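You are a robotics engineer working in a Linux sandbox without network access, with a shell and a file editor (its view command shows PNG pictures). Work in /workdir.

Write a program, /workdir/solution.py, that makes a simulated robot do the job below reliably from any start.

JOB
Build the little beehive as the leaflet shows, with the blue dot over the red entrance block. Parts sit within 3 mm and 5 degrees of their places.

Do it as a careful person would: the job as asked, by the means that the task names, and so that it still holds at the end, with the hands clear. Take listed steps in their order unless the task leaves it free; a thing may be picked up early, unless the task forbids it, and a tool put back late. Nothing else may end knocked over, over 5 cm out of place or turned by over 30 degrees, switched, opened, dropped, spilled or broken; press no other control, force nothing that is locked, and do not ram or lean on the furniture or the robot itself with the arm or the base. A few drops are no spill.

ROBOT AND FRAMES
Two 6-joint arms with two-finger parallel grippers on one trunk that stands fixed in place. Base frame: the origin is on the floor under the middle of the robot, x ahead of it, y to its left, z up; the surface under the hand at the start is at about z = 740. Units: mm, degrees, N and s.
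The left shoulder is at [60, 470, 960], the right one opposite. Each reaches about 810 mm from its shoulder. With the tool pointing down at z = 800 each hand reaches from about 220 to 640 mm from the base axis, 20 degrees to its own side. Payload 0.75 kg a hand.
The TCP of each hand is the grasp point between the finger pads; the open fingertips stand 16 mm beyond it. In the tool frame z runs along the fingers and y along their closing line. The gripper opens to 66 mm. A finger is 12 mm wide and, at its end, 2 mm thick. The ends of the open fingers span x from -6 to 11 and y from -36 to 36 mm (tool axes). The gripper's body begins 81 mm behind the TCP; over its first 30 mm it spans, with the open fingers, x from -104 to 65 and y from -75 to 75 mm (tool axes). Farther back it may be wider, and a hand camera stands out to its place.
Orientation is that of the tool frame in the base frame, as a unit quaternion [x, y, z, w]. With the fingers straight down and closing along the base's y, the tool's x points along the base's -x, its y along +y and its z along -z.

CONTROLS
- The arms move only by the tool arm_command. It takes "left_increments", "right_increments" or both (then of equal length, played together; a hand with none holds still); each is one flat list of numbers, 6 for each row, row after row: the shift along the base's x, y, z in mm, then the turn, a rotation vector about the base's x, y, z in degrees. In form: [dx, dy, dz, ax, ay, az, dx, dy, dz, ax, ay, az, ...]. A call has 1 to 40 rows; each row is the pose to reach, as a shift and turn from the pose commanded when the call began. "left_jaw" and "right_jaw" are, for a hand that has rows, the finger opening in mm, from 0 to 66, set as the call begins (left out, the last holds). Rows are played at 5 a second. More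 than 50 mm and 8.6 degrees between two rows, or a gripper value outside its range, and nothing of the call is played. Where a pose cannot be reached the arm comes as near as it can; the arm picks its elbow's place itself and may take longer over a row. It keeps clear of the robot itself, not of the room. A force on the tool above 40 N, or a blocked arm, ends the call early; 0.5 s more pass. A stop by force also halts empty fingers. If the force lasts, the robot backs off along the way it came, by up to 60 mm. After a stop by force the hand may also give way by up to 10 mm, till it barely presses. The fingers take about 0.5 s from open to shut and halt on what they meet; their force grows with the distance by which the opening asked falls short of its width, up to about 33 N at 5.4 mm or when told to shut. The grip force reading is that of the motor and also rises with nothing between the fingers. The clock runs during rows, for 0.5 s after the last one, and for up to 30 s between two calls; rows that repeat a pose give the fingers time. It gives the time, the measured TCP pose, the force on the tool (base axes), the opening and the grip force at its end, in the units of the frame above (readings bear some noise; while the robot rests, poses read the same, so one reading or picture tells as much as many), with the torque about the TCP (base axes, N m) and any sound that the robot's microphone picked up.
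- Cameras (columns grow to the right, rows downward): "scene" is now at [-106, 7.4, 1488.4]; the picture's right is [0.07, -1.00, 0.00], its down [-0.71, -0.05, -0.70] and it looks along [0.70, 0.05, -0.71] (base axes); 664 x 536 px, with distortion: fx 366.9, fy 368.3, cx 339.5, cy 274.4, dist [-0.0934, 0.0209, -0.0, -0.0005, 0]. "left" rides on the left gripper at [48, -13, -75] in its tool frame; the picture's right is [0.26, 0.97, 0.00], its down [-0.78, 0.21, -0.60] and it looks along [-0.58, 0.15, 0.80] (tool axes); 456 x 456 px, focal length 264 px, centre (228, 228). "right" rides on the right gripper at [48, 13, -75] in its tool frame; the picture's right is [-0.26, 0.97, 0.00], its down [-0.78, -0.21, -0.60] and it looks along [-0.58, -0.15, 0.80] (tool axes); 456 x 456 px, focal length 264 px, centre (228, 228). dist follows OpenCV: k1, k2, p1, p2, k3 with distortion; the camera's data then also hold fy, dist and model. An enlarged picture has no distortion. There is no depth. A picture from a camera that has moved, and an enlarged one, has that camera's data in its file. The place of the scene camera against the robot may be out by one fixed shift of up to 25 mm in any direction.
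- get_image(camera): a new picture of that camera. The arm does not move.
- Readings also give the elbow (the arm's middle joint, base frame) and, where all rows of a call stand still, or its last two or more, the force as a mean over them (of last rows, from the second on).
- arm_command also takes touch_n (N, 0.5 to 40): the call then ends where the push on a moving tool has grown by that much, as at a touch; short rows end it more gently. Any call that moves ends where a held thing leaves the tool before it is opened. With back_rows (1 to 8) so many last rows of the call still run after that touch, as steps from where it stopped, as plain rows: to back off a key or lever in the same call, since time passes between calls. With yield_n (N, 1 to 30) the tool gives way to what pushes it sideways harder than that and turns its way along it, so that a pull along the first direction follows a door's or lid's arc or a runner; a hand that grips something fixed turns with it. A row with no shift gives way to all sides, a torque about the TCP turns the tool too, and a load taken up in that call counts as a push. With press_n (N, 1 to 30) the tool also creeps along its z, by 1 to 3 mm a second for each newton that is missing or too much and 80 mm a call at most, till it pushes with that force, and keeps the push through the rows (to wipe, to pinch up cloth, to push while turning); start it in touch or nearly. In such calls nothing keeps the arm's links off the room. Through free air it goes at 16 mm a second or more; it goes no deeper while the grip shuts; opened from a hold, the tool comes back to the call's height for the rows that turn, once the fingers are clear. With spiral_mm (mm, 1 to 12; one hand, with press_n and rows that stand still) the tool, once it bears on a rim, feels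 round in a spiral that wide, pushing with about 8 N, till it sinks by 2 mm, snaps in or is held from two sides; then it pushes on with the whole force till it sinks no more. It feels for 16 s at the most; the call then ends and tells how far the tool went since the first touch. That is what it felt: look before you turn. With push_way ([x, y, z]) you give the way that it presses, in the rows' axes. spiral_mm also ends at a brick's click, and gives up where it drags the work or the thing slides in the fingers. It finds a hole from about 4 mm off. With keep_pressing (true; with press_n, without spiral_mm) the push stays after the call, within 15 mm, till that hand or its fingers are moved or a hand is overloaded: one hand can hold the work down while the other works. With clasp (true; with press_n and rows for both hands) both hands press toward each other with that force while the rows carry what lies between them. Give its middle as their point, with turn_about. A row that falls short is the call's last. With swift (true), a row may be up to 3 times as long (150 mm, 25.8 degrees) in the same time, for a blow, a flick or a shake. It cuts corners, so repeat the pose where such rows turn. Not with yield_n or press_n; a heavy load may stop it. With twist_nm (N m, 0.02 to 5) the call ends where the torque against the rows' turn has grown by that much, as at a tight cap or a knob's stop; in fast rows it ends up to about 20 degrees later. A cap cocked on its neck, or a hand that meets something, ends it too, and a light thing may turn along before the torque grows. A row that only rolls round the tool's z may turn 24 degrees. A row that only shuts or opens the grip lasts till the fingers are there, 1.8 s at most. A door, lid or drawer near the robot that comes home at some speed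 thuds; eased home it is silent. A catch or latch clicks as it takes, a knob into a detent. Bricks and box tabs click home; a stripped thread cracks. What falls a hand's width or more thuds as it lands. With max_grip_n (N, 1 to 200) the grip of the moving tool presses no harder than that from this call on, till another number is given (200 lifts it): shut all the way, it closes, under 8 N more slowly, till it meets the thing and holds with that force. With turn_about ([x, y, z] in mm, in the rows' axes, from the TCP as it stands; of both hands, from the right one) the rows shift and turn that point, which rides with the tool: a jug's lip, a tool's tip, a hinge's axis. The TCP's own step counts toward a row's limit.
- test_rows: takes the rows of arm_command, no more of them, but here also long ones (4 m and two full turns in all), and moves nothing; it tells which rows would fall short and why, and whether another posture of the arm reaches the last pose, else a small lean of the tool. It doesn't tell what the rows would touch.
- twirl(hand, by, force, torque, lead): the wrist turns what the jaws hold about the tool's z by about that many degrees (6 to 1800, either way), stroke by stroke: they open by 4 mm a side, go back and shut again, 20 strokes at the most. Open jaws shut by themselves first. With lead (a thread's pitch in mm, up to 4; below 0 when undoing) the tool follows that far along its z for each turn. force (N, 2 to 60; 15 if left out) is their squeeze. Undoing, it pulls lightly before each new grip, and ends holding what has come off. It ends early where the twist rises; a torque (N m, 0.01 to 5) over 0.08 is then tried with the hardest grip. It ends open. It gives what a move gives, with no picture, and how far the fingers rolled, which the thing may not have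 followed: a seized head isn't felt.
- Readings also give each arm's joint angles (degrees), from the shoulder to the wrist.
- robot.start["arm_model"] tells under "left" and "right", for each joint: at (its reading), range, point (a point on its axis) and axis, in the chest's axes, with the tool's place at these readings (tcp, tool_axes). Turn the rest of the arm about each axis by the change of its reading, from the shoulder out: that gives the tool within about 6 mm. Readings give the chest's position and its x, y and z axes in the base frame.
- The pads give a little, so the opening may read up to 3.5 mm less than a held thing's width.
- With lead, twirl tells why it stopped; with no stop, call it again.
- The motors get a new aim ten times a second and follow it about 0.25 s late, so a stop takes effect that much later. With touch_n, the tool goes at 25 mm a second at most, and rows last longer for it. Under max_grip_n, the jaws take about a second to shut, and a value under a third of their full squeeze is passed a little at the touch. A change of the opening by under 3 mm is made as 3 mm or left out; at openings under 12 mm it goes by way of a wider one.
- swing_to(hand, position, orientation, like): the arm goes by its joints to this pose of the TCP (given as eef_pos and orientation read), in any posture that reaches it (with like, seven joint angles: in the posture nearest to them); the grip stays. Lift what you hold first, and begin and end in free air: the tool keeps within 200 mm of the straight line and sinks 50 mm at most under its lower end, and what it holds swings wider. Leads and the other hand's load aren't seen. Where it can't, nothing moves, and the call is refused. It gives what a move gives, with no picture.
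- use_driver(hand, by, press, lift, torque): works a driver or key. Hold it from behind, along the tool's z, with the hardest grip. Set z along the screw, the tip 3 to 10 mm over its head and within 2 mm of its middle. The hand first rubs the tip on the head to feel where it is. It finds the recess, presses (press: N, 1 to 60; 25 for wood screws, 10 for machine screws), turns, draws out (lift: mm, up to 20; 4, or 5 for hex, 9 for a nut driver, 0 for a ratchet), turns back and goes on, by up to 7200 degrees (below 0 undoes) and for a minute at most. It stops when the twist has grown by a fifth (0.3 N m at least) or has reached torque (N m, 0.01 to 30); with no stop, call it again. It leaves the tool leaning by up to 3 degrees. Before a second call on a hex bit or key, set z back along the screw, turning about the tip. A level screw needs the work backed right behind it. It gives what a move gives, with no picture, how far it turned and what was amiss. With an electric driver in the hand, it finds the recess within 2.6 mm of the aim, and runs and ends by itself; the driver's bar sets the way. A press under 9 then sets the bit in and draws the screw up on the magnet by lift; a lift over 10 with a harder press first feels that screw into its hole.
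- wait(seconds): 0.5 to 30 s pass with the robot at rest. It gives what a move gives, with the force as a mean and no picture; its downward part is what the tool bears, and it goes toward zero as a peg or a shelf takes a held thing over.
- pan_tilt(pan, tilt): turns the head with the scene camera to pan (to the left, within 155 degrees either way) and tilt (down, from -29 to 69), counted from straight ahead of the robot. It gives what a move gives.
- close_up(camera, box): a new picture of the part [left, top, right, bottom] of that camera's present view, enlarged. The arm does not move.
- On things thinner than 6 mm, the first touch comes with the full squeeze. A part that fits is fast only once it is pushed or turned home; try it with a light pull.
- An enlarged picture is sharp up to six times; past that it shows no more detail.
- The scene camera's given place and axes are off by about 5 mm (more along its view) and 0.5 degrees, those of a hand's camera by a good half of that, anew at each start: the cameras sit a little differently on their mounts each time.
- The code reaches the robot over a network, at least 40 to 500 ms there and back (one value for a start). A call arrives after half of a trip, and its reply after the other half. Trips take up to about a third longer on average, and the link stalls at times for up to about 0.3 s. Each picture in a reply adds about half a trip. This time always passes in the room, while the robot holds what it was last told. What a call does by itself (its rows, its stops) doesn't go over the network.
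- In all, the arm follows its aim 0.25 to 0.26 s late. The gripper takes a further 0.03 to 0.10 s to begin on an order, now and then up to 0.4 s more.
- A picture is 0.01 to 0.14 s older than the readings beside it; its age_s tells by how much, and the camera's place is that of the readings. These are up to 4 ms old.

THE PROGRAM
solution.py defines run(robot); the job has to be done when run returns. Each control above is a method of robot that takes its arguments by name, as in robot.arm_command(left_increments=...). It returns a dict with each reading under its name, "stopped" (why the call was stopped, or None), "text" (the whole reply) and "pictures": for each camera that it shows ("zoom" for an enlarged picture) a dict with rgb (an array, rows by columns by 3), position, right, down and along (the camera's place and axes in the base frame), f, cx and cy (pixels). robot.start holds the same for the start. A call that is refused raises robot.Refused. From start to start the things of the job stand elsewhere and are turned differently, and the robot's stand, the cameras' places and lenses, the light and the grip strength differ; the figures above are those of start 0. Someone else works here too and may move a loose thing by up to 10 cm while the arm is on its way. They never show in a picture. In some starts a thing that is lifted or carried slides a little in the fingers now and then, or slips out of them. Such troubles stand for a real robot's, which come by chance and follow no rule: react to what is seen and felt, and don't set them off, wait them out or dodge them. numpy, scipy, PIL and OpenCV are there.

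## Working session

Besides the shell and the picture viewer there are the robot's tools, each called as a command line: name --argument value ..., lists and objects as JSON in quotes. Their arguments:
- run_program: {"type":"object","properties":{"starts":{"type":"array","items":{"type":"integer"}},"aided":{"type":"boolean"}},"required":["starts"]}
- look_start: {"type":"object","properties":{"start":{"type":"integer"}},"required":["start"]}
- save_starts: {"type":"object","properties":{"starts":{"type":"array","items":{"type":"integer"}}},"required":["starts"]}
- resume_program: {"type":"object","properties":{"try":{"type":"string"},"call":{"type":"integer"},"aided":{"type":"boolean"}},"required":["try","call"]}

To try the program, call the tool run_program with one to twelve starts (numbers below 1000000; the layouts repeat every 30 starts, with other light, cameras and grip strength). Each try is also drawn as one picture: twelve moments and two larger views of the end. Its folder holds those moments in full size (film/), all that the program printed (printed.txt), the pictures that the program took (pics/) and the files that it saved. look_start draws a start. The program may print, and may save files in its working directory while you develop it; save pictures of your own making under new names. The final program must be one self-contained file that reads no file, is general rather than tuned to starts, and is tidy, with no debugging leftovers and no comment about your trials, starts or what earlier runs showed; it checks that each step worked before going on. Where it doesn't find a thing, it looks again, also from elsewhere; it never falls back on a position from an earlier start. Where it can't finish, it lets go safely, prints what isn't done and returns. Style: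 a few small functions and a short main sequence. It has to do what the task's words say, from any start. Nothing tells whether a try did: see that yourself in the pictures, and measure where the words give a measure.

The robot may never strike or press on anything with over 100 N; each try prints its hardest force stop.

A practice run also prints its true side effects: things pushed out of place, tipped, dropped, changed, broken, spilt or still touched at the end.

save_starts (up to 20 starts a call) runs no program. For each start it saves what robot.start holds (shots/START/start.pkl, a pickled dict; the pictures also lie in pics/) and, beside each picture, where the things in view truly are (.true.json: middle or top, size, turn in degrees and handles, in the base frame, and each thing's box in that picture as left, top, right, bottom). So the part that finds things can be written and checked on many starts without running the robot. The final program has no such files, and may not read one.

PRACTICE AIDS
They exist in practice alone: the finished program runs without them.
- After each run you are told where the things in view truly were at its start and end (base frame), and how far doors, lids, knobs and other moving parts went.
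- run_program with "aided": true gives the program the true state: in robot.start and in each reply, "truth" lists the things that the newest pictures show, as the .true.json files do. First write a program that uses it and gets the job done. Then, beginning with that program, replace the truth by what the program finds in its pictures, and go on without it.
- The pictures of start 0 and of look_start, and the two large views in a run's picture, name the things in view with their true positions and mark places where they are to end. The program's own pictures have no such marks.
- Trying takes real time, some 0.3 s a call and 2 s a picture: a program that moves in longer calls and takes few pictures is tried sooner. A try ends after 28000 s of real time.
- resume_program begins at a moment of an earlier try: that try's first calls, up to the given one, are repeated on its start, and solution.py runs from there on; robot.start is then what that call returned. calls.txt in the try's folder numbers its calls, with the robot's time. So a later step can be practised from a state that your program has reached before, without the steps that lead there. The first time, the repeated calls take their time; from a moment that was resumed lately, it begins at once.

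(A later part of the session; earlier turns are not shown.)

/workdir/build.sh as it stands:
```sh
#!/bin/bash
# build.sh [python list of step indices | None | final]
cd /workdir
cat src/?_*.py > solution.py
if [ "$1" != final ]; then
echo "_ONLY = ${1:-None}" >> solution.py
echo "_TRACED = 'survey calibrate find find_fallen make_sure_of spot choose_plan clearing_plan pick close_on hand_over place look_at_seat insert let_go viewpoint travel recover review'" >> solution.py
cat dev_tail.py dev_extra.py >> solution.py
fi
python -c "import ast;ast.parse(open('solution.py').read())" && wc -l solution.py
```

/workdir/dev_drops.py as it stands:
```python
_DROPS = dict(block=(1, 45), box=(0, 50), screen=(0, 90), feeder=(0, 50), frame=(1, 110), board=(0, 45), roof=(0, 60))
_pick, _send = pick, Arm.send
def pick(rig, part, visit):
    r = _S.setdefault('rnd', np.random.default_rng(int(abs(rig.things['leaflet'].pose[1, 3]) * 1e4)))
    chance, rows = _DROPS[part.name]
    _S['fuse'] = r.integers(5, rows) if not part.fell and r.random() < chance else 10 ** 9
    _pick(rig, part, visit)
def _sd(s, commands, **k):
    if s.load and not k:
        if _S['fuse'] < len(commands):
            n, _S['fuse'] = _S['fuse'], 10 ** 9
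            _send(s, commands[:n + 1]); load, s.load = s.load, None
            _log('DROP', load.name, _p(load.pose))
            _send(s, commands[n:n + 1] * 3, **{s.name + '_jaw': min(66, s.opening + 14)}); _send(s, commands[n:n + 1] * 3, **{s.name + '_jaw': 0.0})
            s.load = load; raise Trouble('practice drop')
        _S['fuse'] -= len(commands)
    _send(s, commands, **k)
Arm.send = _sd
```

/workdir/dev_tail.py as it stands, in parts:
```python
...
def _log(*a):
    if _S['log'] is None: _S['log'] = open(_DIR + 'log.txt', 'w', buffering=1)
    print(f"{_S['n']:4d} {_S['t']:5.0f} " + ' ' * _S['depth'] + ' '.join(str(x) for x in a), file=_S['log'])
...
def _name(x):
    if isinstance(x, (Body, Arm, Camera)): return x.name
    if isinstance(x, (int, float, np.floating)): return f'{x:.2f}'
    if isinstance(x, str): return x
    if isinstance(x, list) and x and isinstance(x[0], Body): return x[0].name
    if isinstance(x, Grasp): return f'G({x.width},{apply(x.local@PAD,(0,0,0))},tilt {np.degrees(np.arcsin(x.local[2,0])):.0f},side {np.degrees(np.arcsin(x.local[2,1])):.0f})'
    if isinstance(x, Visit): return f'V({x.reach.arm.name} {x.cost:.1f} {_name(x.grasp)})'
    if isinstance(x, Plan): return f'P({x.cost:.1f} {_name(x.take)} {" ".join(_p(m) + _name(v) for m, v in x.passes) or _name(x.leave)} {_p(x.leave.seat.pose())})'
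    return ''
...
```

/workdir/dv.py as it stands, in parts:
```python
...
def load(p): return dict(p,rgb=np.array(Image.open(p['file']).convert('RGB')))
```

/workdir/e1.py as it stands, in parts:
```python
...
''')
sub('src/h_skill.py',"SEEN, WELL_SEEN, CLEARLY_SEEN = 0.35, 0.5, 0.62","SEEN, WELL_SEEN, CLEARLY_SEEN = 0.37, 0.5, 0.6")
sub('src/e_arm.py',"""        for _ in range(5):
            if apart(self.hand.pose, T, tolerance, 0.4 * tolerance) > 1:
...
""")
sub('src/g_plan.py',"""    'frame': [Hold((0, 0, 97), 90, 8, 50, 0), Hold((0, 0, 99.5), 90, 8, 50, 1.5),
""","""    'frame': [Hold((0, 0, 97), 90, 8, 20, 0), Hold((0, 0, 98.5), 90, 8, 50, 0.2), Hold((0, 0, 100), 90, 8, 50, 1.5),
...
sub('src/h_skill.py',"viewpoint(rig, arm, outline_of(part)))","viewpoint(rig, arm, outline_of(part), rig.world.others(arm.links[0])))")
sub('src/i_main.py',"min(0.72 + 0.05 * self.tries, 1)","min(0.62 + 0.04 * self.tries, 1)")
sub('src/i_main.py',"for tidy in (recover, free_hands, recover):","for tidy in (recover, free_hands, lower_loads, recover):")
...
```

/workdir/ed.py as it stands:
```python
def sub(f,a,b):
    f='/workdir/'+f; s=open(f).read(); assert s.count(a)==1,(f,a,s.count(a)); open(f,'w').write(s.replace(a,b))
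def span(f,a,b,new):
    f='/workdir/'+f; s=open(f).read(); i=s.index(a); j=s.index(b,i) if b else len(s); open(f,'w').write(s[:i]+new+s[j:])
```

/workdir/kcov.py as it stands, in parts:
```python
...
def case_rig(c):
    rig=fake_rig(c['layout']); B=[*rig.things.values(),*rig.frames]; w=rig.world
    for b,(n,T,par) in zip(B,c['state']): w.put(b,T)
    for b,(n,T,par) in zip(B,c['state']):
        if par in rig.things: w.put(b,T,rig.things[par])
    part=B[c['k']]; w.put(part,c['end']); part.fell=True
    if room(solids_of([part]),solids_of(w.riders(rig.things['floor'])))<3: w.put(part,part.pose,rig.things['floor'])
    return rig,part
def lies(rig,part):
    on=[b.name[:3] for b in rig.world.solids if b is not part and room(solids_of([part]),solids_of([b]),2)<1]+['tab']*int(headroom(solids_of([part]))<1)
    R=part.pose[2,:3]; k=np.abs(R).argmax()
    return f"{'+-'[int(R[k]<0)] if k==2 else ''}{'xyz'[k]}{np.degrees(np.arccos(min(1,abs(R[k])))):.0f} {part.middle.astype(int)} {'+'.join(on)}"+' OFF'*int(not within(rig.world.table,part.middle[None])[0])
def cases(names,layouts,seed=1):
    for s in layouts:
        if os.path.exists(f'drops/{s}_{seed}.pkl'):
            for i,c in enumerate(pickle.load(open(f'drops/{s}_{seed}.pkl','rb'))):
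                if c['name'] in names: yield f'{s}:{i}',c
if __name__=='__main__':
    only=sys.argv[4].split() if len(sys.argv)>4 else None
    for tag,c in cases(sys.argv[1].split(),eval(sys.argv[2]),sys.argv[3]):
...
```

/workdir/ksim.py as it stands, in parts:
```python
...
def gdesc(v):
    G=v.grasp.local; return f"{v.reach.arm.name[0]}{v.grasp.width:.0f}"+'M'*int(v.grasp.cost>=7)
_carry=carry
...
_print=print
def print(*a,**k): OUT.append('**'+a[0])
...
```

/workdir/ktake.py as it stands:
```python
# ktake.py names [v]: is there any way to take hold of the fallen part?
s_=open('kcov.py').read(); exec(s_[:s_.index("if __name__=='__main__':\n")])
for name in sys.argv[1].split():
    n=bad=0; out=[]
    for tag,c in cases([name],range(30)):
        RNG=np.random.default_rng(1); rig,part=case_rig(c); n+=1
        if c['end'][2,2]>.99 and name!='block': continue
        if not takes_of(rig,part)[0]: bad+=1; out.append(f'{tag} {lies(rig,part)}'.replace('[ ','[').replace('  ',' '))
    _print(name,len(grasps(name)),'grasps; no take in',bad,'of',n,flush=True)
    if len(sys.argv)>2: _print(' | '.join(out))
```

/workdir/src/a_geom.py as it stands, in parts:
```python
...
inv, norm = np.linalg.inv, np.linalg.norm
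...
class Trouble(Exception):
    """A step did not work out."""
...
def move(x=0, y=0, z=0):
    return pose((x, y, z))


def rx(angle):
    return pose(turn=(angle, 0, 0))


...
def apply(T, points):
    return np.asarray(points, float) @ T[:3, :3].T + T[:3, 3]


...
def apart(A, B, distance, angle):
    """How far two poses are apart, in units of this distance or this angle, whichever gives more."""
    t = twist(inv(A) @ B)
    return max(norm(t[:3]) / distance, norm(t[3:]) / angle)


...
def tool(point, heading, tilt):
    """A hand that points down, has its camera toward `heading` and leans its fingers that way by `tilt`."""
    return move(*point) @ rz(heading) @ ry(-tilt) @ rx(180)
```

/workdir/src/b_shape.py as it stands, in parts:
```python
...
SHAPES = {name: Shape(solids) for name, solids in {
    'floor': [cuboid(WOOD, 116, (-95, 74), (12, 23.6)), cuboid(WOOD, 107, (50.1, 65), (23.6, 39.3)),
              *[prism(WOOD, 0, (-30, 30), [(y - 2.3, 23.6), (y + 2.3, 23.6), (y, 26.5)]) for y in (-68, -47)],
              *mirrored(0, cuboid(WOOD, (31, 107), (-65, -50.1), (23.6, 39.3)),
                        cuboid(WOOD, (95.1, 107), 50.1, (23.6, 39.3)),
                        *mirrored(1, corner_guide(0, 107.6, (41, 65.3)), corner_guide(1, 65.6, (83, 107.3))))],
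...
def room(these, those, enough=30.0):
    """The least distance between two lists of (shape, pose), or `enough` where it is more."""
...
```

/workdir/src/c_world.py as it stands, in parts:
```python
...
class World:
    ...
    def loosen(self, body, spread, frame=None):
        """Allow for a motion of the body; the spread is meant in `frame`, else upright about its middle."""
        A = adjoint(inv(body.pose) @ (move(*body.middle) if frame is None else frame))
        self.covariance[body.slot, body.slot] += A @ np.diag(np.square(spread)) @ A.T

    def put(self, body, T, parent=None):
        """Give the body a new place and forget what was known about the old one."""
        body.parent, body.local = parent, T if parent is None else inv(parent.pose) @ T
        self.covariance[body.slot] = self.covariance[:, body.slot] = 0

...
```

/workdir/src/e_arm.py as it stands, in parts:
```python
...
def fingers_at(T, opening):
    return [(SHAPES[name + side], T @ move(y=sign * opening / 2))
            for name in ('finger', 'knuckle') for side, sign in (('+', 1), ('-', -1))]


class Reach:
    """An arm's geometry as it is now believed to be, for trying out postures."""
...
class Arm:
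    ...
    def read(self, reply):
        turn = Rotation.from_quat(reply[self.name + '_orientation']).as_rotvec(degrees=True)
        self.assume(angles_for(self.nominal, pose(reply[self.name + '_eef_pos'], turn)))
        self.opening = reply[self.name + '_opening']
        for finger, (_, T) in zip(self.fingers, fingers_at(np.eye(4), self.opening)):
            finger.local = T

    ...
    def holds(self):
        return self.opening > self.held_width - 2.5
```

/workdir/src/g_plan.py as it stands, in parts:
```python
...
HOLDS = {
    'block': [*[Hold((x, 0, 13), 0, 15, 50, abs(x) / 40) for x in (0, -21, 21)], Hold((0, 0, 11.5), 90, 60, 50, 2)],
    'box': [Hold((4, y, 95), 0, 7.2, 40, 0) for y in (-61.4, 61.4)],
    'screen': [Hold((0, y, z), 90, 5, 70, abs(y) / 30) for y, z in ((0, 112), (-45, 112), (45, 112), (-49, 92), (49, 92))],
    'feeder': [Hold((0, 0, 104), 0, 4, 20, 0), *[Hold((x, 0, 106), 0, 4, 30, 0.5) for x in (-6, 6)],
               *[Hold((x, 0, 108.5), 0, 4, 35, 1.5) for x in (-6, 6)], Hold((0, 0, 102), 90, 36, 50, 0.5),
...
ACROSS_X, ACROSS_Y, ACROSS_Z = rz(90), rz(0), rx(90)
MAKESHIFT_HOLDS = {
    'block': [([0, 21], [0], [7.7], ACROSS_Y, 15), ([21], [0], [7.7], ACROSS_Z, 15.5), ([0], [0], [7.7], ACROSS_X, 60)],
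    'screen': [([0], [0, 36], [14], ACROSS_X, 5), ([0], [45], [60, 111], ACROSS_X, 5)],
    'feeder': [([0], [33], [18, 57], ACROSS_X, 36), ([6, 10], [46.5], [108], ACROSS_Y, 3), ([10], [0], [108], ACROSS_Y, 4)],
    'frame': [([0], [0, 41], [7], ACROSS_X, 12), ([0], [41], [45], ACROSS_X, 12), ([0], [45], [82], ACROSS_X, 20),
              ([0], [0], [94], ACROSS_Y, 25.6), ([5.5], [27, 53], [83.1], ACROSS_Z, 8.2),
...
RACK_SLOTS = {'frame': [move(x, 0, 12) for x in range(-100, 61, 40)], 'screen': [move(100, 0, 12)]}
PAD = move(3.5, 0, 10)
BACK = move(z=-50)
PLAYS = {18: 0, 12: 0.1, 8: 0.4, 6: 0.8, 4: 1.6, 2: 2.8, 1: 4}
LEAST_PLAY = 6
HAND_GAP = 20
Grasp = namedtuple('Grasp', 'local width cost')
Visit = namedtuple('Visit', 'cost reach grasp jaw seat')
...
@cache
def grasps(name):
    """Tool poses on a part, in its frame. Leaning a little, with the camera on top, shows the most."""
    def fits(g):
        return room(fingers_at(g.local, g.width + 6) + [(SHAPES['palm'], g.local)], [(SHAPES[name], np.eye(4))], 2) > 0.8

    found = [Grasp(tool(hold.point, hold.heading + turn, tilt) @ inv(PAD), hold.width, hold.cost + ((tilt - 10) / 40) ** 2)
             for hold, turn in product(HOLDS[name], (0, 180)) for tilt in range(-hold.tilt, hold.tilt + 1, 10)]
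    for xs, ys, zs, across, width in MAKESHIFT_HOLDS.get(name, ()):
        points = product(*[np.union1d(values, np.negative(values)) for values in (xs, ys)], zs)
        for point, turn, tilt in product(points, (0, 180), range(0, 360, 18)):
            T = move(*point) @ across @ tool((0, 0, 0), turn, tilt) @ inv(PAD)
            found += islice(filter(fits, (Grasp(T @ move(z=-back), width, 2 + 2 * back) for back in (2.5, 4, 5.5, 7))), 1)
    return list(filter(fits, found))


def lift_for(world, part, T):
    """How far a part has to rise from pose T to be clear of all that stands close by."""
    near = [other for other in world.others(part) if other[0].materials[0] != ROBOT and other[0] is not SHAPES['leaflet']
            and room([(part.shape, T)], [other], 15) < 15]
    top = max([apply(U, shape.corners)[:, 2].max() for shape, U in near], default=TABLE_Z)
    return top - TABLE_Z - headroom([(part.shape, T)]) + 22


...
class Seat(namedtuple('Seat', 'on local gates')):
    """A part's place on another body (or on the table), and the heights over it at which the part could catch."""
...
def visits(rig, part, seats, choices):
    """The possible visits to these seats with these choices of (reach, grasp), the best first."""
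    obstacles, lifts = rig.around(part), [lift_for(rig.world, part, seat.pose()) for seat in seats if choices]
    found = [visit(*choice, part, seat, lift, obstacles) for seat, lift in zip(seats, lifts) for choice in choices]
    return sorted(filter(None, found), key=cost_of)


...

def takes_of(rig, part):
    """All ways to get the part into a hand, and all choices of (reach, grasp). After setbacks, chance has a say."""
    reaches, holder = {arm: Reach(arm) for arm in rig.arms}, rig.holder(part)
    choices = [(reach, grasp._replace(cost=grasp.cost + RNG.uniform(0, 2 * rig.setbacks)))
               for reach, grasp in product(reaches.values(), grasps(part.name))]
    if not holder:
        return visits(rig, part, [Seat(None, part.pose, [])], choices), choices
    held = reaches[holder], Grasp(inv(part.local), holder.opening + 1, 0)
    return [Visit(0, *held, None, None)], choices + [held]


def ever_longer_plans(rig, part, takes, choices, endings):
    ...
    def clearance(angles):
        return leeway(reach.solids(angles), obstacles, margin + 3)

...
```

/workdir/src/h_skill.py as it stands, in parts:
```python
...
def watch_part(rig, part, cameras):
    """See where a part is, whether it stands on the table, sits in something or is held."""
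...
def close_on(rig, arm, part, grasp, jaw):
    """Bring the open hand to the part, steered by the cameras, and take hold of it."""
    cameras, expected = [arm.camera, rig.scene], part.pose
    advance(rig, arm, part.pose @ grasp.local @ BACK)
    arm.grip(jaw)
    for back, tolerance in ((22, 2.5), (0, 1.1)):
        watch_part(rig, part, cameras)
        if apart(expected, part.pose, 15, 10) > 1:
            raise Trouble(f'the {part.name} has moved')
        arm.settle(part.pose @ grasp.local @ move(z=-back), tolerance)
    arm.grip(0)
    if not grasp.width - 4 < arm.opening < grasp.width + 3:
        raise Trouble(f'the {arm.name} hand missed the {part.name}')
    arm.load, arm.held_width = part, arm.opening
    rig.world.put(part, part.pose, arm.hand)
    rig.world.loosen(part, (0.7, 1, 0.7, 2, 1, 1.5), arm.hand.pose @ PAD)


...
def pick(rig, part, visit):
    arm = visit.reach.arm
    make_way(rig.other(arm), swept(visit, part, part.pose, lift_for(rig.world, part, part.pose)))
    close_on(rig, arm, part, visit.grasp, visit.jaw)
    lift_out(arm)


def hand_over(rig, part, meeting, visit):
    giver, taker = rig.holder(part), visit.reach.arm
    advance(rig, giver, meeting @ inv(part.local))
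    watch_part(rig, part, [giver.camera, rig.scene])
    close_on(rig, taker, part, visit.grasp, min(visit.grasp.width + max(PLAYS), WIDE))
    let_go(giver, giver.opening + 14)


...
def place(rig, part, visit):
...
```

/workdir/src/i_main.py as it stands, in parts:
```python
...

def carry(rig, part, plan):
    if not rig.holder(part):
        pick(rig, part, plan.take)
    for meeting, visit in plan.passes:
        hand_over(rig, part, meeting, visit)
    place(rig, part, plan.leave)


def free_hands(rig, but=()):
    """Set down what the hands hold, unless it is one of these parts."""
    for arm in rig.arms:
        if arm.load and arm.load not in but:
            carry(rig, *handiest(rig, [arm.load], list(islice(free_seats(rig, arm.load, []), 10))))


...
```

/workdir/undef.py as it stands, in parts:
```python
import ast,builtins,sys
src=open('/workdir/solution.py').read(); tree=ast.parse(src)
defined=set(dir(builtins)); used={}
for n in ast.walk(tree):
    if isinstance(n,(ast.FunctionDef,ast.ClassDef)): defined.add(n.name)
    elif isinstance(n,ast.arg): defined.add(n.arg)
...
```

```bash
cd /workdir && python kwhy.py "4:11 4:13 5:11 5:13 9:11 9:13 13:11 21:12 22:12 27:12 29:12 19:13 0:0 14:0" 3; python - <<'E'
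exec(open('dv.py').read())
from collections import Counter
G=np.array([(x,0,z) for z in np.arange(-10,16,1.)+.5 for x in np.arange(-10,14,1.)+.5 if -1.5-(16-z)*.34<x<8.4+(16-z)*.19])
for name in ('frame','feeder'):
  C={}
  for g in grasps(name):
    if g.cost>=7:
        a=min((SHAPES[name].clearance(apply(g.local@move(y=s*(g.width/2-.6)),G))<0).sum() for s in (1,-1))
        C.setdefault((g.width,g.cost),[]).append(a)
  for k,v in sorted(C.items()): print(name,k,len(v),np.percentile(v,[0,50,100]))
E
python -c "
import pickle;print(pickle.load(open('/workdir/shots/0/start.pkl','rb'))['arm_model']['left'])" | cut -c1-1200
```

```text
0:0 block y0 [588 121 747] tab
  takes 0 lift 74
   l [-0.  2.  7.] w60 dir[ 0.3 -0.  -1. ] st1.9 -0.4 finger+/floor 2.2 knuckle+/floor
   l [0. 2. 7.] w60 dir[ 0.3 -0.  -1. ] st1.5 -4.4 finger-/floor 2.1 knuckle-/floor
   l [-0.  2.  6.] w60 dir[ 0.6 -0.1 -0.8] st0.9 -6.5 finger-/floor -1.9 knuckle+/floor
4:11 feeder x4 [ 299 -190  763] boa+tab
  takes 0 lift 50
   r [ -6.  46. 114.] w3 dir[ 0.6  0.5 -0.5] stinf -19.9 knuckle+/trunk -20.0 palm/trunk
   r [ -5.  46. 110.] w3 dir[ 0.6  0.5 -0.5] stinf -19.9 knuckle+/trunk -20.0 knuckle-/trunk
   r [ -5.  46. 110.] w3 dir[ 0.8  0.6 -0.3] st3.8 -20.0 knuckle-/trunk -20.9 palm/table
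4:13 feeder x0 [315  36 767] boa
  takes 0 lift 40
   l [ -6.  46. 114.] w3 dir[ 0.7 -0.4 -0.6] st1.4 -12.0 knuckle-/trunk -19.3 palm/trunk
   l [ -5.  46. 110.] w3 dir[ 0.7 -0.4 -0.6] st1.4 -8.9 knuckle-/trunk -19.6 palm/trunk
   l [ -6.   0. 106.] w4 dir[ 0.8 -0.4 -0.5] st0.9 -19.6 knuckle-/trunk -19.7 palm/trunk
5:11 feeder x0 [ 309 -344  757] tab
  takes 0 lift 50
   r [-0. 31. 17.] w36 dir[-0.7  0.7 -0. ] stinf -32.5 knuckle-/table -57.0 palm/table
   r [ -0. -36.  18.] w36 dir[-0.4  0.9 -0. ] st3.0 -32.5 knuckle-/table -57.0 palm/table
   r [-0. 31. 17.] w36 dir[-0.7  0.7 -0. ] stinf -32.5 knuckle+/table -57.0 palm/table
5:13 feeder x0 [ 319 -217  767] boa
  takes 0 lift 40
   r [  6.  -0. 114.] w4 dir[ 0.7  0.4 -0.6] stinf -19.4 knuckle-/trunk -19.6 palm/trunk
   r [  6.   0. 106.] w4 dir[ 0.8  0.4 -0.5] stinf -19.2 knuckle+/trunk -19.7 palm/trunk
   r [  5. -46. 110.] w3 dir[ 0.7  0.4 -0.6] st3.5 -19.9 knuckle-/trunk -19.9 knuckle-/trunk
9:11 feeder x0 [245 -21 767] boa
  takes 0 lift 40
   l [  5. -46. 110.] w3 dir[-0.  -0.8 -0.6] st0.8 11.4 knuckle+/floor -3.7 palm/box
   l [  6. -46. 114.] w3 dir[-0.  -0.8 -0.6] st0.8 11.4 knuckle+/floor -4.5 palm/box
   l [  6.   0. 114.] w4 dir[-0.  -0.8 -0.6] st1.4 14.2 finger-/table -6.5 palm/trunk
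9:13 feeder x13 [299  30 773] flo+boa+tab
  takes 0 lift 170
   l [ -6. -46. 114.] w3 dir[ 0.6 -0.6 -0.5] st2.8 -20.0 knuckle-/trunk -19.9 palm/trunk
   l [ -5. -46. 110.] w3 dir[ 0.6 -0.6 -0.5] st2.7 -20.0 knuckle-/trunk -19.9 palm/trunk
   l [ 0. 35. 19.] w36 dir[-0.6 -0.8 -0.1] st1.8 -8.4 knuckle+/screen -20.7 palm/table
13:11 feeder x0 [280 164 757] tab
  takes 0 lift 74
   r [ -5. -46. 110.] w3 dir[ 0.8  0.2 -0.6] st1.0 -19.7 finger+/trunk -19.7 palm/trunk
   l [ -5. -46. 110.] w3 dir[ 0.8  0.2 -0.6] st0.1 -19.7 finger+/trunk -19.7 palm/trunk
   r [ -6. -46. 114.] w3 dir[ 0.8  0.2 -0.6] st1.0 -19.9 knuckle+/trunk -19.9 knuckle+/trunk
14:0 block y0 [516 330 747] tab
  takes 0 lift 22
   l [23.  1.  8.] w15.5 dir[ 0.2  0.8 -0.6] st0.9 -6.0 knuckle+/box -6.0 knuckle+/box
   l [-21.   2.   8.] w15.5 dir[ 0. -0. -1.] st0.1 -2.2 knuckle+/box -9.0 palm/box
   l [-21.   2.   8.] w15.5 dir[ 0. -0. -1.] st0.1 -2.2 knuckle-/box -9.0 palm/box
19:13 feeder x0 [556  10 757] lea+tab
  takes 0 lift 170
21:12 feeder x0 [ 343 -172  767] boa
  takes 0 lift 42
   r [ -6.   0. 106.] w4 dir[ 0.9 -0.1 -0.5] st0.4 -19.2 knuckle-/trunk -19.3 wrist/trunk
   r [ -5.  46. 110.] w3 dir[ 0.8 -0.1 -0.6] st0.2 -6.7 knuckle-/trunk -19.5 palm/trunk
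   r [ -6.  46. 114.] w3 dir[ 0.8 -0.1 -0.6] st0.1 -16.1 knuckle+/trunk -19.6 palm/trunk
22:12 feeder x16 [ 338 -179  775] boa+tab
  takes 0 lift 50
   r [-0. 35. 17.] w36 dir[-0.6  0.8 -0.2] st0.7 0.8 knuckle+/board -9.5 palm/table
   r [-0. 34. 16.] w36 dir[-0.8  0.5 -0.3] st3.3 4.3 knuckle+/frame -12.7 wrist/frame
   r [-0. 34. 55.] w36 dir[-0.8  0.5 -0.3] st1.4 -2.3 knuckle+/board -13.4 palm/table
27:12 feeder x0 [289   8 767] boa
  takes 0 lift 40
   r [  5. -46. 110.] w3 dir[-0.2  0.8 -0.6] st0.5 0.1 finger-/board 10.7 palm/board
   r [  6.   0. 108.] w4 dir[-0.2  0.8 -0.6] st0.3 -0.7 finger+/board 6.0 palm/frame
   r [  6. -46. 114.] w3 dir[-0.2  0.8 -0.6] st0.5 -1.5 finger-/board 9.4 palm/board
29:12 feeder x0 [244  56 757] tab
  takes 0 lift 74
   l [ -5.  46. 110.] w3 dir[ 0.7 -0.4 -0.6] st2.9 -19.7 finger+/trunk -19.7 palm/trunk
   l [ -5. -46. 110.] w3 dir[ 0.7 -0.4 -0.6] st0.4 -20.0 finger+/trunk -19.7 palm/trunk
   l [ -6.   0. 108.] w4 dir[ 0.7 -0.4 -0.6] st1.0 -19.9 finger-/trunk -19.9 knuckle+/trunk
frame (6, 7.0) 16 [44. 44. 44.]
frame (6, 10) 32 [28.  28.5 29. ]
frame (6, 13.0) 32 [17.  18.5 20. ]
frame (6, 16) 20 [21. 21. 30.]
frame (7, 7.0) 8 [21. 21. 21.]
frame (7, 10) 16 [8.  8.5 9. ]
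frame (7, 13.0) 16 [5.  5.5 6. ]
frame (7, 16) 12 [ 6.  6. 10.]
frame (8.2, 7.0) 84 [ 69.  75. 179.]
frame (8.2, 10) 20 [57. 77. 81.]
frame (8.2, 13.0) 20 [54. 70. 82.]
frame (8.2, 16) 8 [ 89.  106.5 124. ]
frame (12, 7.0) 140 [ 52.   98.5 175. ]
frame (12, 10) 2 [37. 37. 37.]
frame (12, 13.0) 14 [  0.  19. 125.]
frame (20, 7.0) 52 [ 68. 111. 202.]
frame (20, 10) 2 [56. 56. 56.]
frame (20, 13.0) 2 [214. 214. 214.]
frame (20, 16) 4 [ 24.  64. 104.]
frame (25.6, 7.0) 14 [77. 88. 89.]
frame (25.6, 10) 4 [73. 74. 75.]
feeder (3, 7.0) 24 [110.  123.5 159. ]
feeder (3, 16) 8 [76. 82. 88.]
feeder (4, 16) 4 [76. 82. 88.]
feeder (36, 7.0) 116 [263.  360.5 434. ]
feeder (36, 10) 4 [434. 434. 434.]
feeder (36, 13.0) 2 [434. 434. 434.]
feeder (36, 16) 8 [427. 434. 434.]
{'at': [55.8, 35.16, 0.0, 50.62, 0.09, 95.76, 55.47], 'range': [[-175.0, 175.0], [-104.0, 70.0], [0.0, 0.0], [2.0, 178.0], [-175.0, 175.0], [-105.0, 126.0], [-175.0, 175.0]], 'point': [[60.0, 470.0, -48.0], [60.0, 470.0, 0.0], [60.0, 470.0, 0.0], [184.5, 286.9, 211.0], [296.6, 121.9, 225.7], [352.7, 39.4, 233.1], [350.9, 41.6, 128.4]], 'axis': [[0.0, 0.0, -1.0], [0.8271, 0.5621, 0.0], [0.0, 0.0, 0.0], [0.8271, 0.5621, 0.0], [-0.5606, 0.8248, -0.0737], [0.8271, 0.562, -0.0015], [0.0163, -0.0212, 0.9996]], 'slides': [False, False, False, False, False, False, False], 'tcp': [349.5, 43.7, 33.4], 'tool_axes': [[-0.9999, 0.0049, 0.0156], [0.0052, 0.9998, 0.0212], [-0.0155, 0.0212, -0.9997]]}
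```

```bash
cd /workdir && python - <<'E'
from ed import *
sub('src/g_plan.py',"([6, 10], [46.5], [108], ACROSS_Y, 3), ([10], [0], [108], ACROSS_Y, 4)]","([0, 6], [46.5], [108], ACROSS_Y, 3), ([0, 6], [0], [110], ACROSS_Y, 4)]")
sub('src/g_plan.py',"PAD = move(3.5, 0, 10)\n","PAD = move(3.5, 0, 10)\nPAD_FACE = list(product(range(-1, 9), [0], np.arange(0.5, 16)))\n")
span('src/g_plan.py',"@cache\ndef grasps","def lift_for",'''def hand_fits(shape, T, width):
    return room(fingers_at(T, width + 6) + [(SHAPES['palm'], T)], [(shape, np.eye(4))], 2) > 0.8


def makeshift_grasps(shape, xs, ys, zs, across, width):
    """Grasps from all round at these points and their mirror images, each as deep as the hand fits."""
    points = product(*[np.union1d(values, np.negative(values)) for values in (xs, ys)], zs)
    for point, turn, tilt in product(points, (0, 180), range(0, 360, 18)):
        depths = (move(*point) @ across @ tool((0, 0, 0), turn, tilt) @ inv(PAD) @ move(z=-back) for back in (2.5, 4, 5.5))
        for T in islice((T for T in depths if hand_fits(shape, T, width)), 1):
            area = min((shape.clearance(apply(T @ move(y=y / 2), PAD_FACE)) < 0).sum() for y in (width - 1, 1 - width))
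            if area > 12:
                yield Grasp(T, width, 6 + 150 / area)


@cache
def grasps(name):
    """Tool poses on a part, in its frame. Leaning a little, with the camera on top, shows the most."""
    found = [Grasp(tool(hold.point, hold.heading + turn, tilt) @ inv(PAD), hold.width, hold.cost + ((tilt - 10) / 40) ** 2)
             for hold, turn in product(HOLDS[name], (0, 180)) for tilt in range(-hold.tilt, hold.tilt + 1, 10)]
    return ([grasp for grasp in found if hand_fits(SHAPES[name], grasp.local, grasp.width)]
            + [grasp for hold in MAKESHIFT_HOLDS.get(name, ()) for grasp in makeshift_grasps(SHAPES[name], *hold)])


''')
sub('src/e_arm.py',"return self.opening > self.held_width - 2.5","return self.opening > max(self.held_width - 2.5, 0.8)")
sub('src/h_skill.py',"if not grasp.width - 4 < arm.opening","if not max(grasp.width - 4, 0.8) < arm.opening")
E
sed -i "s/v.grasp.cost>=7/v.grasp.cost>=6.9/" ksim.py
(python ktake.py "frame" v > o2.txt 2>&1 & python ktake.py "block feeder board screen" > o3.txt 2>&1; wait); cat o2.txt o3.txt
```

```text
frame 544 grasps; no take in 2 of 300
4:14 y32 [404 222 827] flo+box | 10:16 +z28 [376 38 810] flo+box
block 328 grasps; no take in 2 of 90
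feeder 362 grasps; no take in 17 of 90
board 412 grasps; no take in 2 of 90
screen 302 grasps; no take in 50 of 150
```

```bash
cd /workdir && cat > t2.py <<'E'
s_=open('kcov.py').read(); exec(s_[:s_.index("if __name__=='__main__':\n")])
for name in sys.argv[1].split():
    n=bad=0; out=[]; sh=SHAPES[name]
    SK={a:[g for g in (Grasp(g.local@PAD@rx(s*a)@inv(PAD),g.width+a/3,g.cost) for g in grasps(name) for s in (1,-1) if g.width<6) if hand_fits(sh,g.local,g.width)] for a in (18,32,45)}
    for tag,c in cases([name],eval(sys.argv[2])):
        RNG=np.random.default_rng(1); rig,part=case_rig(c); n+=1
        if c['end'][2,2]>.99 and name!='block': continue
        if not takes_of(rig,part)[0]:
            k=[len(visits(rig,part,[Seat(None,part.pose,[])],list(product(map(Reach,rig.arms),G)))) for G in SK.values()]
            _print(tag,lies(rig,part),k,flush=True)
E
(python t2.py "screen board" "range(15)" > o2.txt 2>&1 & python t2.py "screen board" "range(15,30)" > o3.txt 2>&1; wait); cat o2.txt o3.txt
```

```text
0:6 x6 [298 -84 748] boa+tab [0, 2, 26]
0:7 x14 [ 350 -196  759] boa+tab [0, 1, 13]
0:8 x18 [ 375 -176  764] boa+tab [0, 0, 8]
0:10 x11 [ 422 -233  763] boa [5, 27, 37]
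1:6 x13 [ 352 -138  756] flo+boa+tab [0, 0, 0]
2:6 x0 [ 361 -284  742] tab [0, 0, 0]
2:8 x0 [ 373 -265  742] tab [0, 0, 0]
3:8 x11 [374 -63 768] boa [9, 9, 9]
3:9 x11 [377  56 758] flo+boa+tab [0, 0, 14]
4:7 x0 [ 504 -340  742] tab [0, 0, 0]
4:8 x14 [ 402 -152  762] fee+fra+boa+rac+tab [0, 15, 28]
5:7 x13 [403 -87 768] boa+rac [0, 1, 3]
5:8 x17 [ 568 -339  759] rac+tab [0, 0, 0]
5:9 x0 [307 -81 752] boa [0, 0, 0]
5:10 x16 [ 369 -133  768] boa [5, 13, 17]
6:8 x19 [ 491 -288  762] rac+tab [0, 7, 13]
8:6 x0 [277  16 742] tab [0, 0, 0]
8:9 x10 [318  29 756] flo+tab [0, 0, 3]
9:10 x0 [ 398 -336  742] tab [0, 0, 0]
10:6 x16 [ 440 -163  757] boa+rac+tab [11, 22, 15]
10:10 x1 [ 425 -259  771] boa+rac [0, 45, 52]
11:7 x4 [ 403 -259  747] boa+tab [0, 0, 0]
11:8 x9 [ 351 -203  752] boa+tab [0, 0, 0]
11:10 x15 [ 416 -243  758] rac+tab [0, 0, 13]
12:10 x15 [578 -13 758] rac+tab [0, 1, 2]
13:6 x15 [332 -31 757] boa+tab [0, 4, 17]
13:7 x18 [334 -31 772] boa+rac [0, 0, 8]
13:10 x11 [315 181 756] flo+tab [0, 0, 8]
16:10 x11 [ 363 -198  763] boa+rac [0, 0, 1]
17:9 y25 [416 104 816] flo+box [0, 0, 0]
18:8 x16 [ 434 -357  759] rac+tab [0, 0, 2]
20:6 x11 [327 -81 763] boa [0, 0, 2]
20:8 x22 [354  46 773] flo+box+boa [0, 0, 1]
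21:7 y25 [427 156 816] flo+box [6, 11, 9]
21:8 x24 [ 445 -269  767] rac+tab [3, 4, 3]
21:9 x0 [ 335 -204  752] boa [0, 0, 0]
21:10 x17 [350 -70 760] boa+tab [0, 1, 20]
22:9 x14 [ 337 -201  761] boa+tab [0, 0, 5]
22:10 x12 [ 408 -170  767] boa [2, 45, 57]
23:6 x0 [ 457 -371  742] tab [0, 0, 0]
23:9 x0 [ 454 -406  742] tab [0, 0, 0]
25:7 x19 [ 408 -163  764] boa+tab [26, 37, 23]
25:10 x19 [ 473 -319  767] rac+tab [4, 7, 4]
26:7 x0 [ 576 -434  742] tab [0, 0, 0]
26:8 x17 [ 451 -424  760] rac+tab [0, 0, 0]
27:9 x0 [ 538 -291  742] fee+tab [0, 0, 0]
27:10 x16 [ 366 -198  764] boa+rac+tab [0, 3, 12]
28:8 x15 [ 364 -296  762] boa+rac+tab [0, 3, 11]
29:6 x0 [ 377 -324  742] tab [0, 0, 0]
29:10 x18 [ 443 -310  761] rac+tab [0, 7, 15]
17:26 -z19 [ 405 -185  757] rac+tab [0, 14, 14]
19:26 -z14 [ 344 -139  756] rac+tab [0, 0, 5]
```

```bash
cd /workdir && python - <<'E'
from ed import *
sub('src/g_plan.py',"Grasp = namedtuple('Grasp', 'local width cost')","Grasp = namedtuple('Grasp', 'local width cost slant', defaults=[0])")
sub('src/g_plan.py',"def lift_for",'''def slanted(T, angle):
    return T @ PAD @ rx(angle) @ inv(PAD)


@cache
def slanting_grasps(name):
    """Grasps that come at a thin edge on the slant. The part swings into line as it is lifted."""
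    found = [Grasp(slanted(grasp.local, angle), grasp.width + abs(angle) / 3, 12 + abs(angle) / 4, angle)
             for grasp, angle in product(grasps(name), (-45, -32, -18, 18, 32, 45)) if grasp.width < 6]
    return [grasp for grasp in found if hand_fits(SHAPES[name], grasp.local, grasp.width)]


def lift_for''')
span('src/g_plan.py',"def takes_of","    held = reaches",'''def takes_of(rig, part):
    """All ways to get the part into a hand, and all choices of (reach, grasp). After setbacks, chance has a say."""
    def paired(some):
        return [(reach, grasp._replace(cost=grasp.cost + RNG.uniform(0, 2 * rig.setbacks)))
                for reach, grasp in product(reaches.values(), some)]

    reaches, holder = {arm: Reach(arm) for arm in rig.arms}, rig.holder(part)
    choices, here = paired(grasps(part.name)), [Seat(None, part.pose, [])]
    if not holder:
        return visits(rig, part, here, choices + paired(slanting_grasps(part.name) if part.fell else ())), choices
''')
span('src/h_skill.py',"    if not max(grasp.width - 4","    rig.world.loosen(part, (0.7, 1,",'''    if not max(grasp.width - abs(grasp.slant) - 4, 0.8) < arm.opening < grasp.width + abs(grasp.slant) + 3:
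        raise Trouble(f'the {arm.name} hand missed the {part.name}')
    arm.load, arm.held_width = part, 0 if grasp.slant else arm.opening
    rig.world.put(part, slanted(arm.hand.pose, grasp.slant) @ inv(arm.hand.pose) @ part.pose, arm.hand)
''')
sub('src/h_skill.py',"""    watch_part(rig, part, [giver.camera, rig.scene])
""","""    watch_part(rig, part, [giver.camera, rig.scene])
    if apart(meeting, part.pose, 25, 12) > 1:
        raise Trouble(f'the {part.name} has turned in the fingers')
""")
span('src/i_main.py',"def carry","def free_hands",'''def carry(rig, part, plan):
    """Follow a plan, as far as it holds good: a part that was taken on the slant needs a new one."""
    if not rig.holder(part):
        pick(rig, part, plan.take)
    if not plan.take.grasp.slant:
        for meeting, visit in plan.passes:
            hand_over(rig, part, meeting, visit)
        place(rig, part, plan.leave)


''')
sub('ksim.py',"+'M'*int(v.grasp.cost>=6.9)","+'M'*int(v.grasp.cost>=6.9)+f'S{v.grasp.slant}'*bool(v.grasp.slant)")
E
(timeout 560 python kcov.py "screen" "range(0,30,2)" 1 "0:6 0:7 0:8 0:10 4:8 6:8 8:9 10:6 10:10 12:10 16:10 18:8 20:6 20:8 22:9 28:8" > o2.txt 2>&1 & timeout 560 python kcov.py "frame" "range(12)" 1 "1:15 1:16 1:20 1:21 2:19 4:17 4:23 5:21 7:21 8:23 11:22" > o3.txt 2>&1; wait); cat o2.txt o3.txt
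```

```text
ok   0:6 screen x6 [298 -84 748] boa+tab 10 sc20r20MS45>l5 sc4r20>l5
ok   0:7 screen x14 [ 350 -196  759] boa+tab 9 sc17r20MS-45>l5 sc4r20>l5
ok   0:8 screen x18 [ 375 -176  764] boa+tab 9 sc16r20MS45>l5 sc4r20>l5
ok   0:10 screen x11 [ 422 -233  763] boa 9 sc14r11MS-18>l5 sc5r11>l5
ok   4:8 screen x14 [ 402 -152  762] fee+fra+boa+rac+tab 10 sc14r16MS-32>l5 sc3r16>l5
ok   6:8 screen x19 [ 491 -288  762] rac+tab 9 sc15r16MS-32>l5 sc3r16>l5
ok   8:9 screen x10 [318  29 756] flo+tab 11 sc19r20MS-45>l5 sc4r20>l5
ok   10:6 screen x16 [ 440 -163  757] boa+rac+tab 10 sc16r20MS-45>l5 sc3r20>l5
ok   10:10 screen x1 [ 425 -259  771] boa+rac 8 sc13r16MS-32>l5 sc3r16>l5
ok   12:10 screen x15 [578 -13 758] rac+tab 9 sc20l16MS-32>r5 sc5l16>r5
ok   16:10 screen x11 [ 363 -198  763] boa+rac 10 sc18r20MS-45>l5 sc3r20>l5
ok   18:8 screen x16 [ 434 -357  759] rac+tab 10 sc19r20MS45>l5 sc4r20>l5
ok   20:6 screen x11 [327 -81 763] boa 9 sc17r20MS45>l5 sc3r20>l5
ok   20:8 screen x22 [354  46 773] flo+box+boa 18 sc24l20MS-45>r5>l5 sc6l20>r5>l5
ok   22:9 screen x14 [ 337 -201  761] boa+tab 9 sc18r20MS-45>l5 sc5r20>l5
ok   28:8 screen x15 [ 364 -296  762] boa+rac+tab 8 sc16r20MS-45>l5 sc4r20>l5
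ok   1:15 frame x19 [ 470 -112  761] rac+tab 10 fr12r6M>l8
ok   1:16 frame x25 [ 491 -118  765] flo+rac+tab 8 fr12r6M>l8
ok   1:20 frame x34 [ 461 -150  771] rac+tab 10 fr10r6M>l8
ok   1:21 frame x3 [ 455 -236  778] rac 8 fr9r6M>l8
ok   2:19 frame x14 [486  38 770] flo+rac 8 fr10r6M>l8
ok   4:17 frame x24 [ 417 -155  769] boa+rac+tab 7 fr8r8M>l8
ok   4:23 frame x16 [428  74 768] flo+rac+tab 7 fr10r6M>l8
ok   5:21 frame x17 [460 -60 772] flo+fra+rac 9 fr10r8M>l8
ok   7:21 frame x3 [284  37 748] tab 9 fr11r6M>l8
ok   8:23 frame x2 [518 -48 775] flo+box+rac 8 fr12r6M>l8
ok   11:22 frame x21 [466  42 785] flo+fra 8 fr16r6M>l8
```

```bash
cd /workdir && python - <<'E'
from ed import *
sub('dev_drops.py',"_DROPS = dict(block=(1, 45), box=(0, 50), screen=(0, 90), feeder=(0, 50), frame=(1, 110), board=(0, 45), roof=(0, 60))","_DROPS = dict(block=(1, 45), box=(0, 50), screen=(1, 55), feeder=(0, 50), frame=(1, 50), board=(0, 45), roof=(0, 60))")
sub('dev_drops.py',"r.integers(5, rows)","r.integers(14, rows)")
open('dev_drops.py','a').write('''_build = build
def build(rig, steps):
    todo = []
    for st in steps:
        try: _build(rig, todo + [st])
        except Missing as e: _log('SETBACK MISSING', e); return
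        if st.fitted: todo.append(st)
        elif st.parts[0].name == 'frame': return
''')
sub('dev_tail.py',"return f'G({x.width},","return f'G({x.width:.1f},S{x.slant},")
E
cp dev_drops.py dev_extra.py; ./build.sh "[1,2,4,5,6]"; python undef.py
```

```text
1985 solution.py
undefined {}
unused []
```

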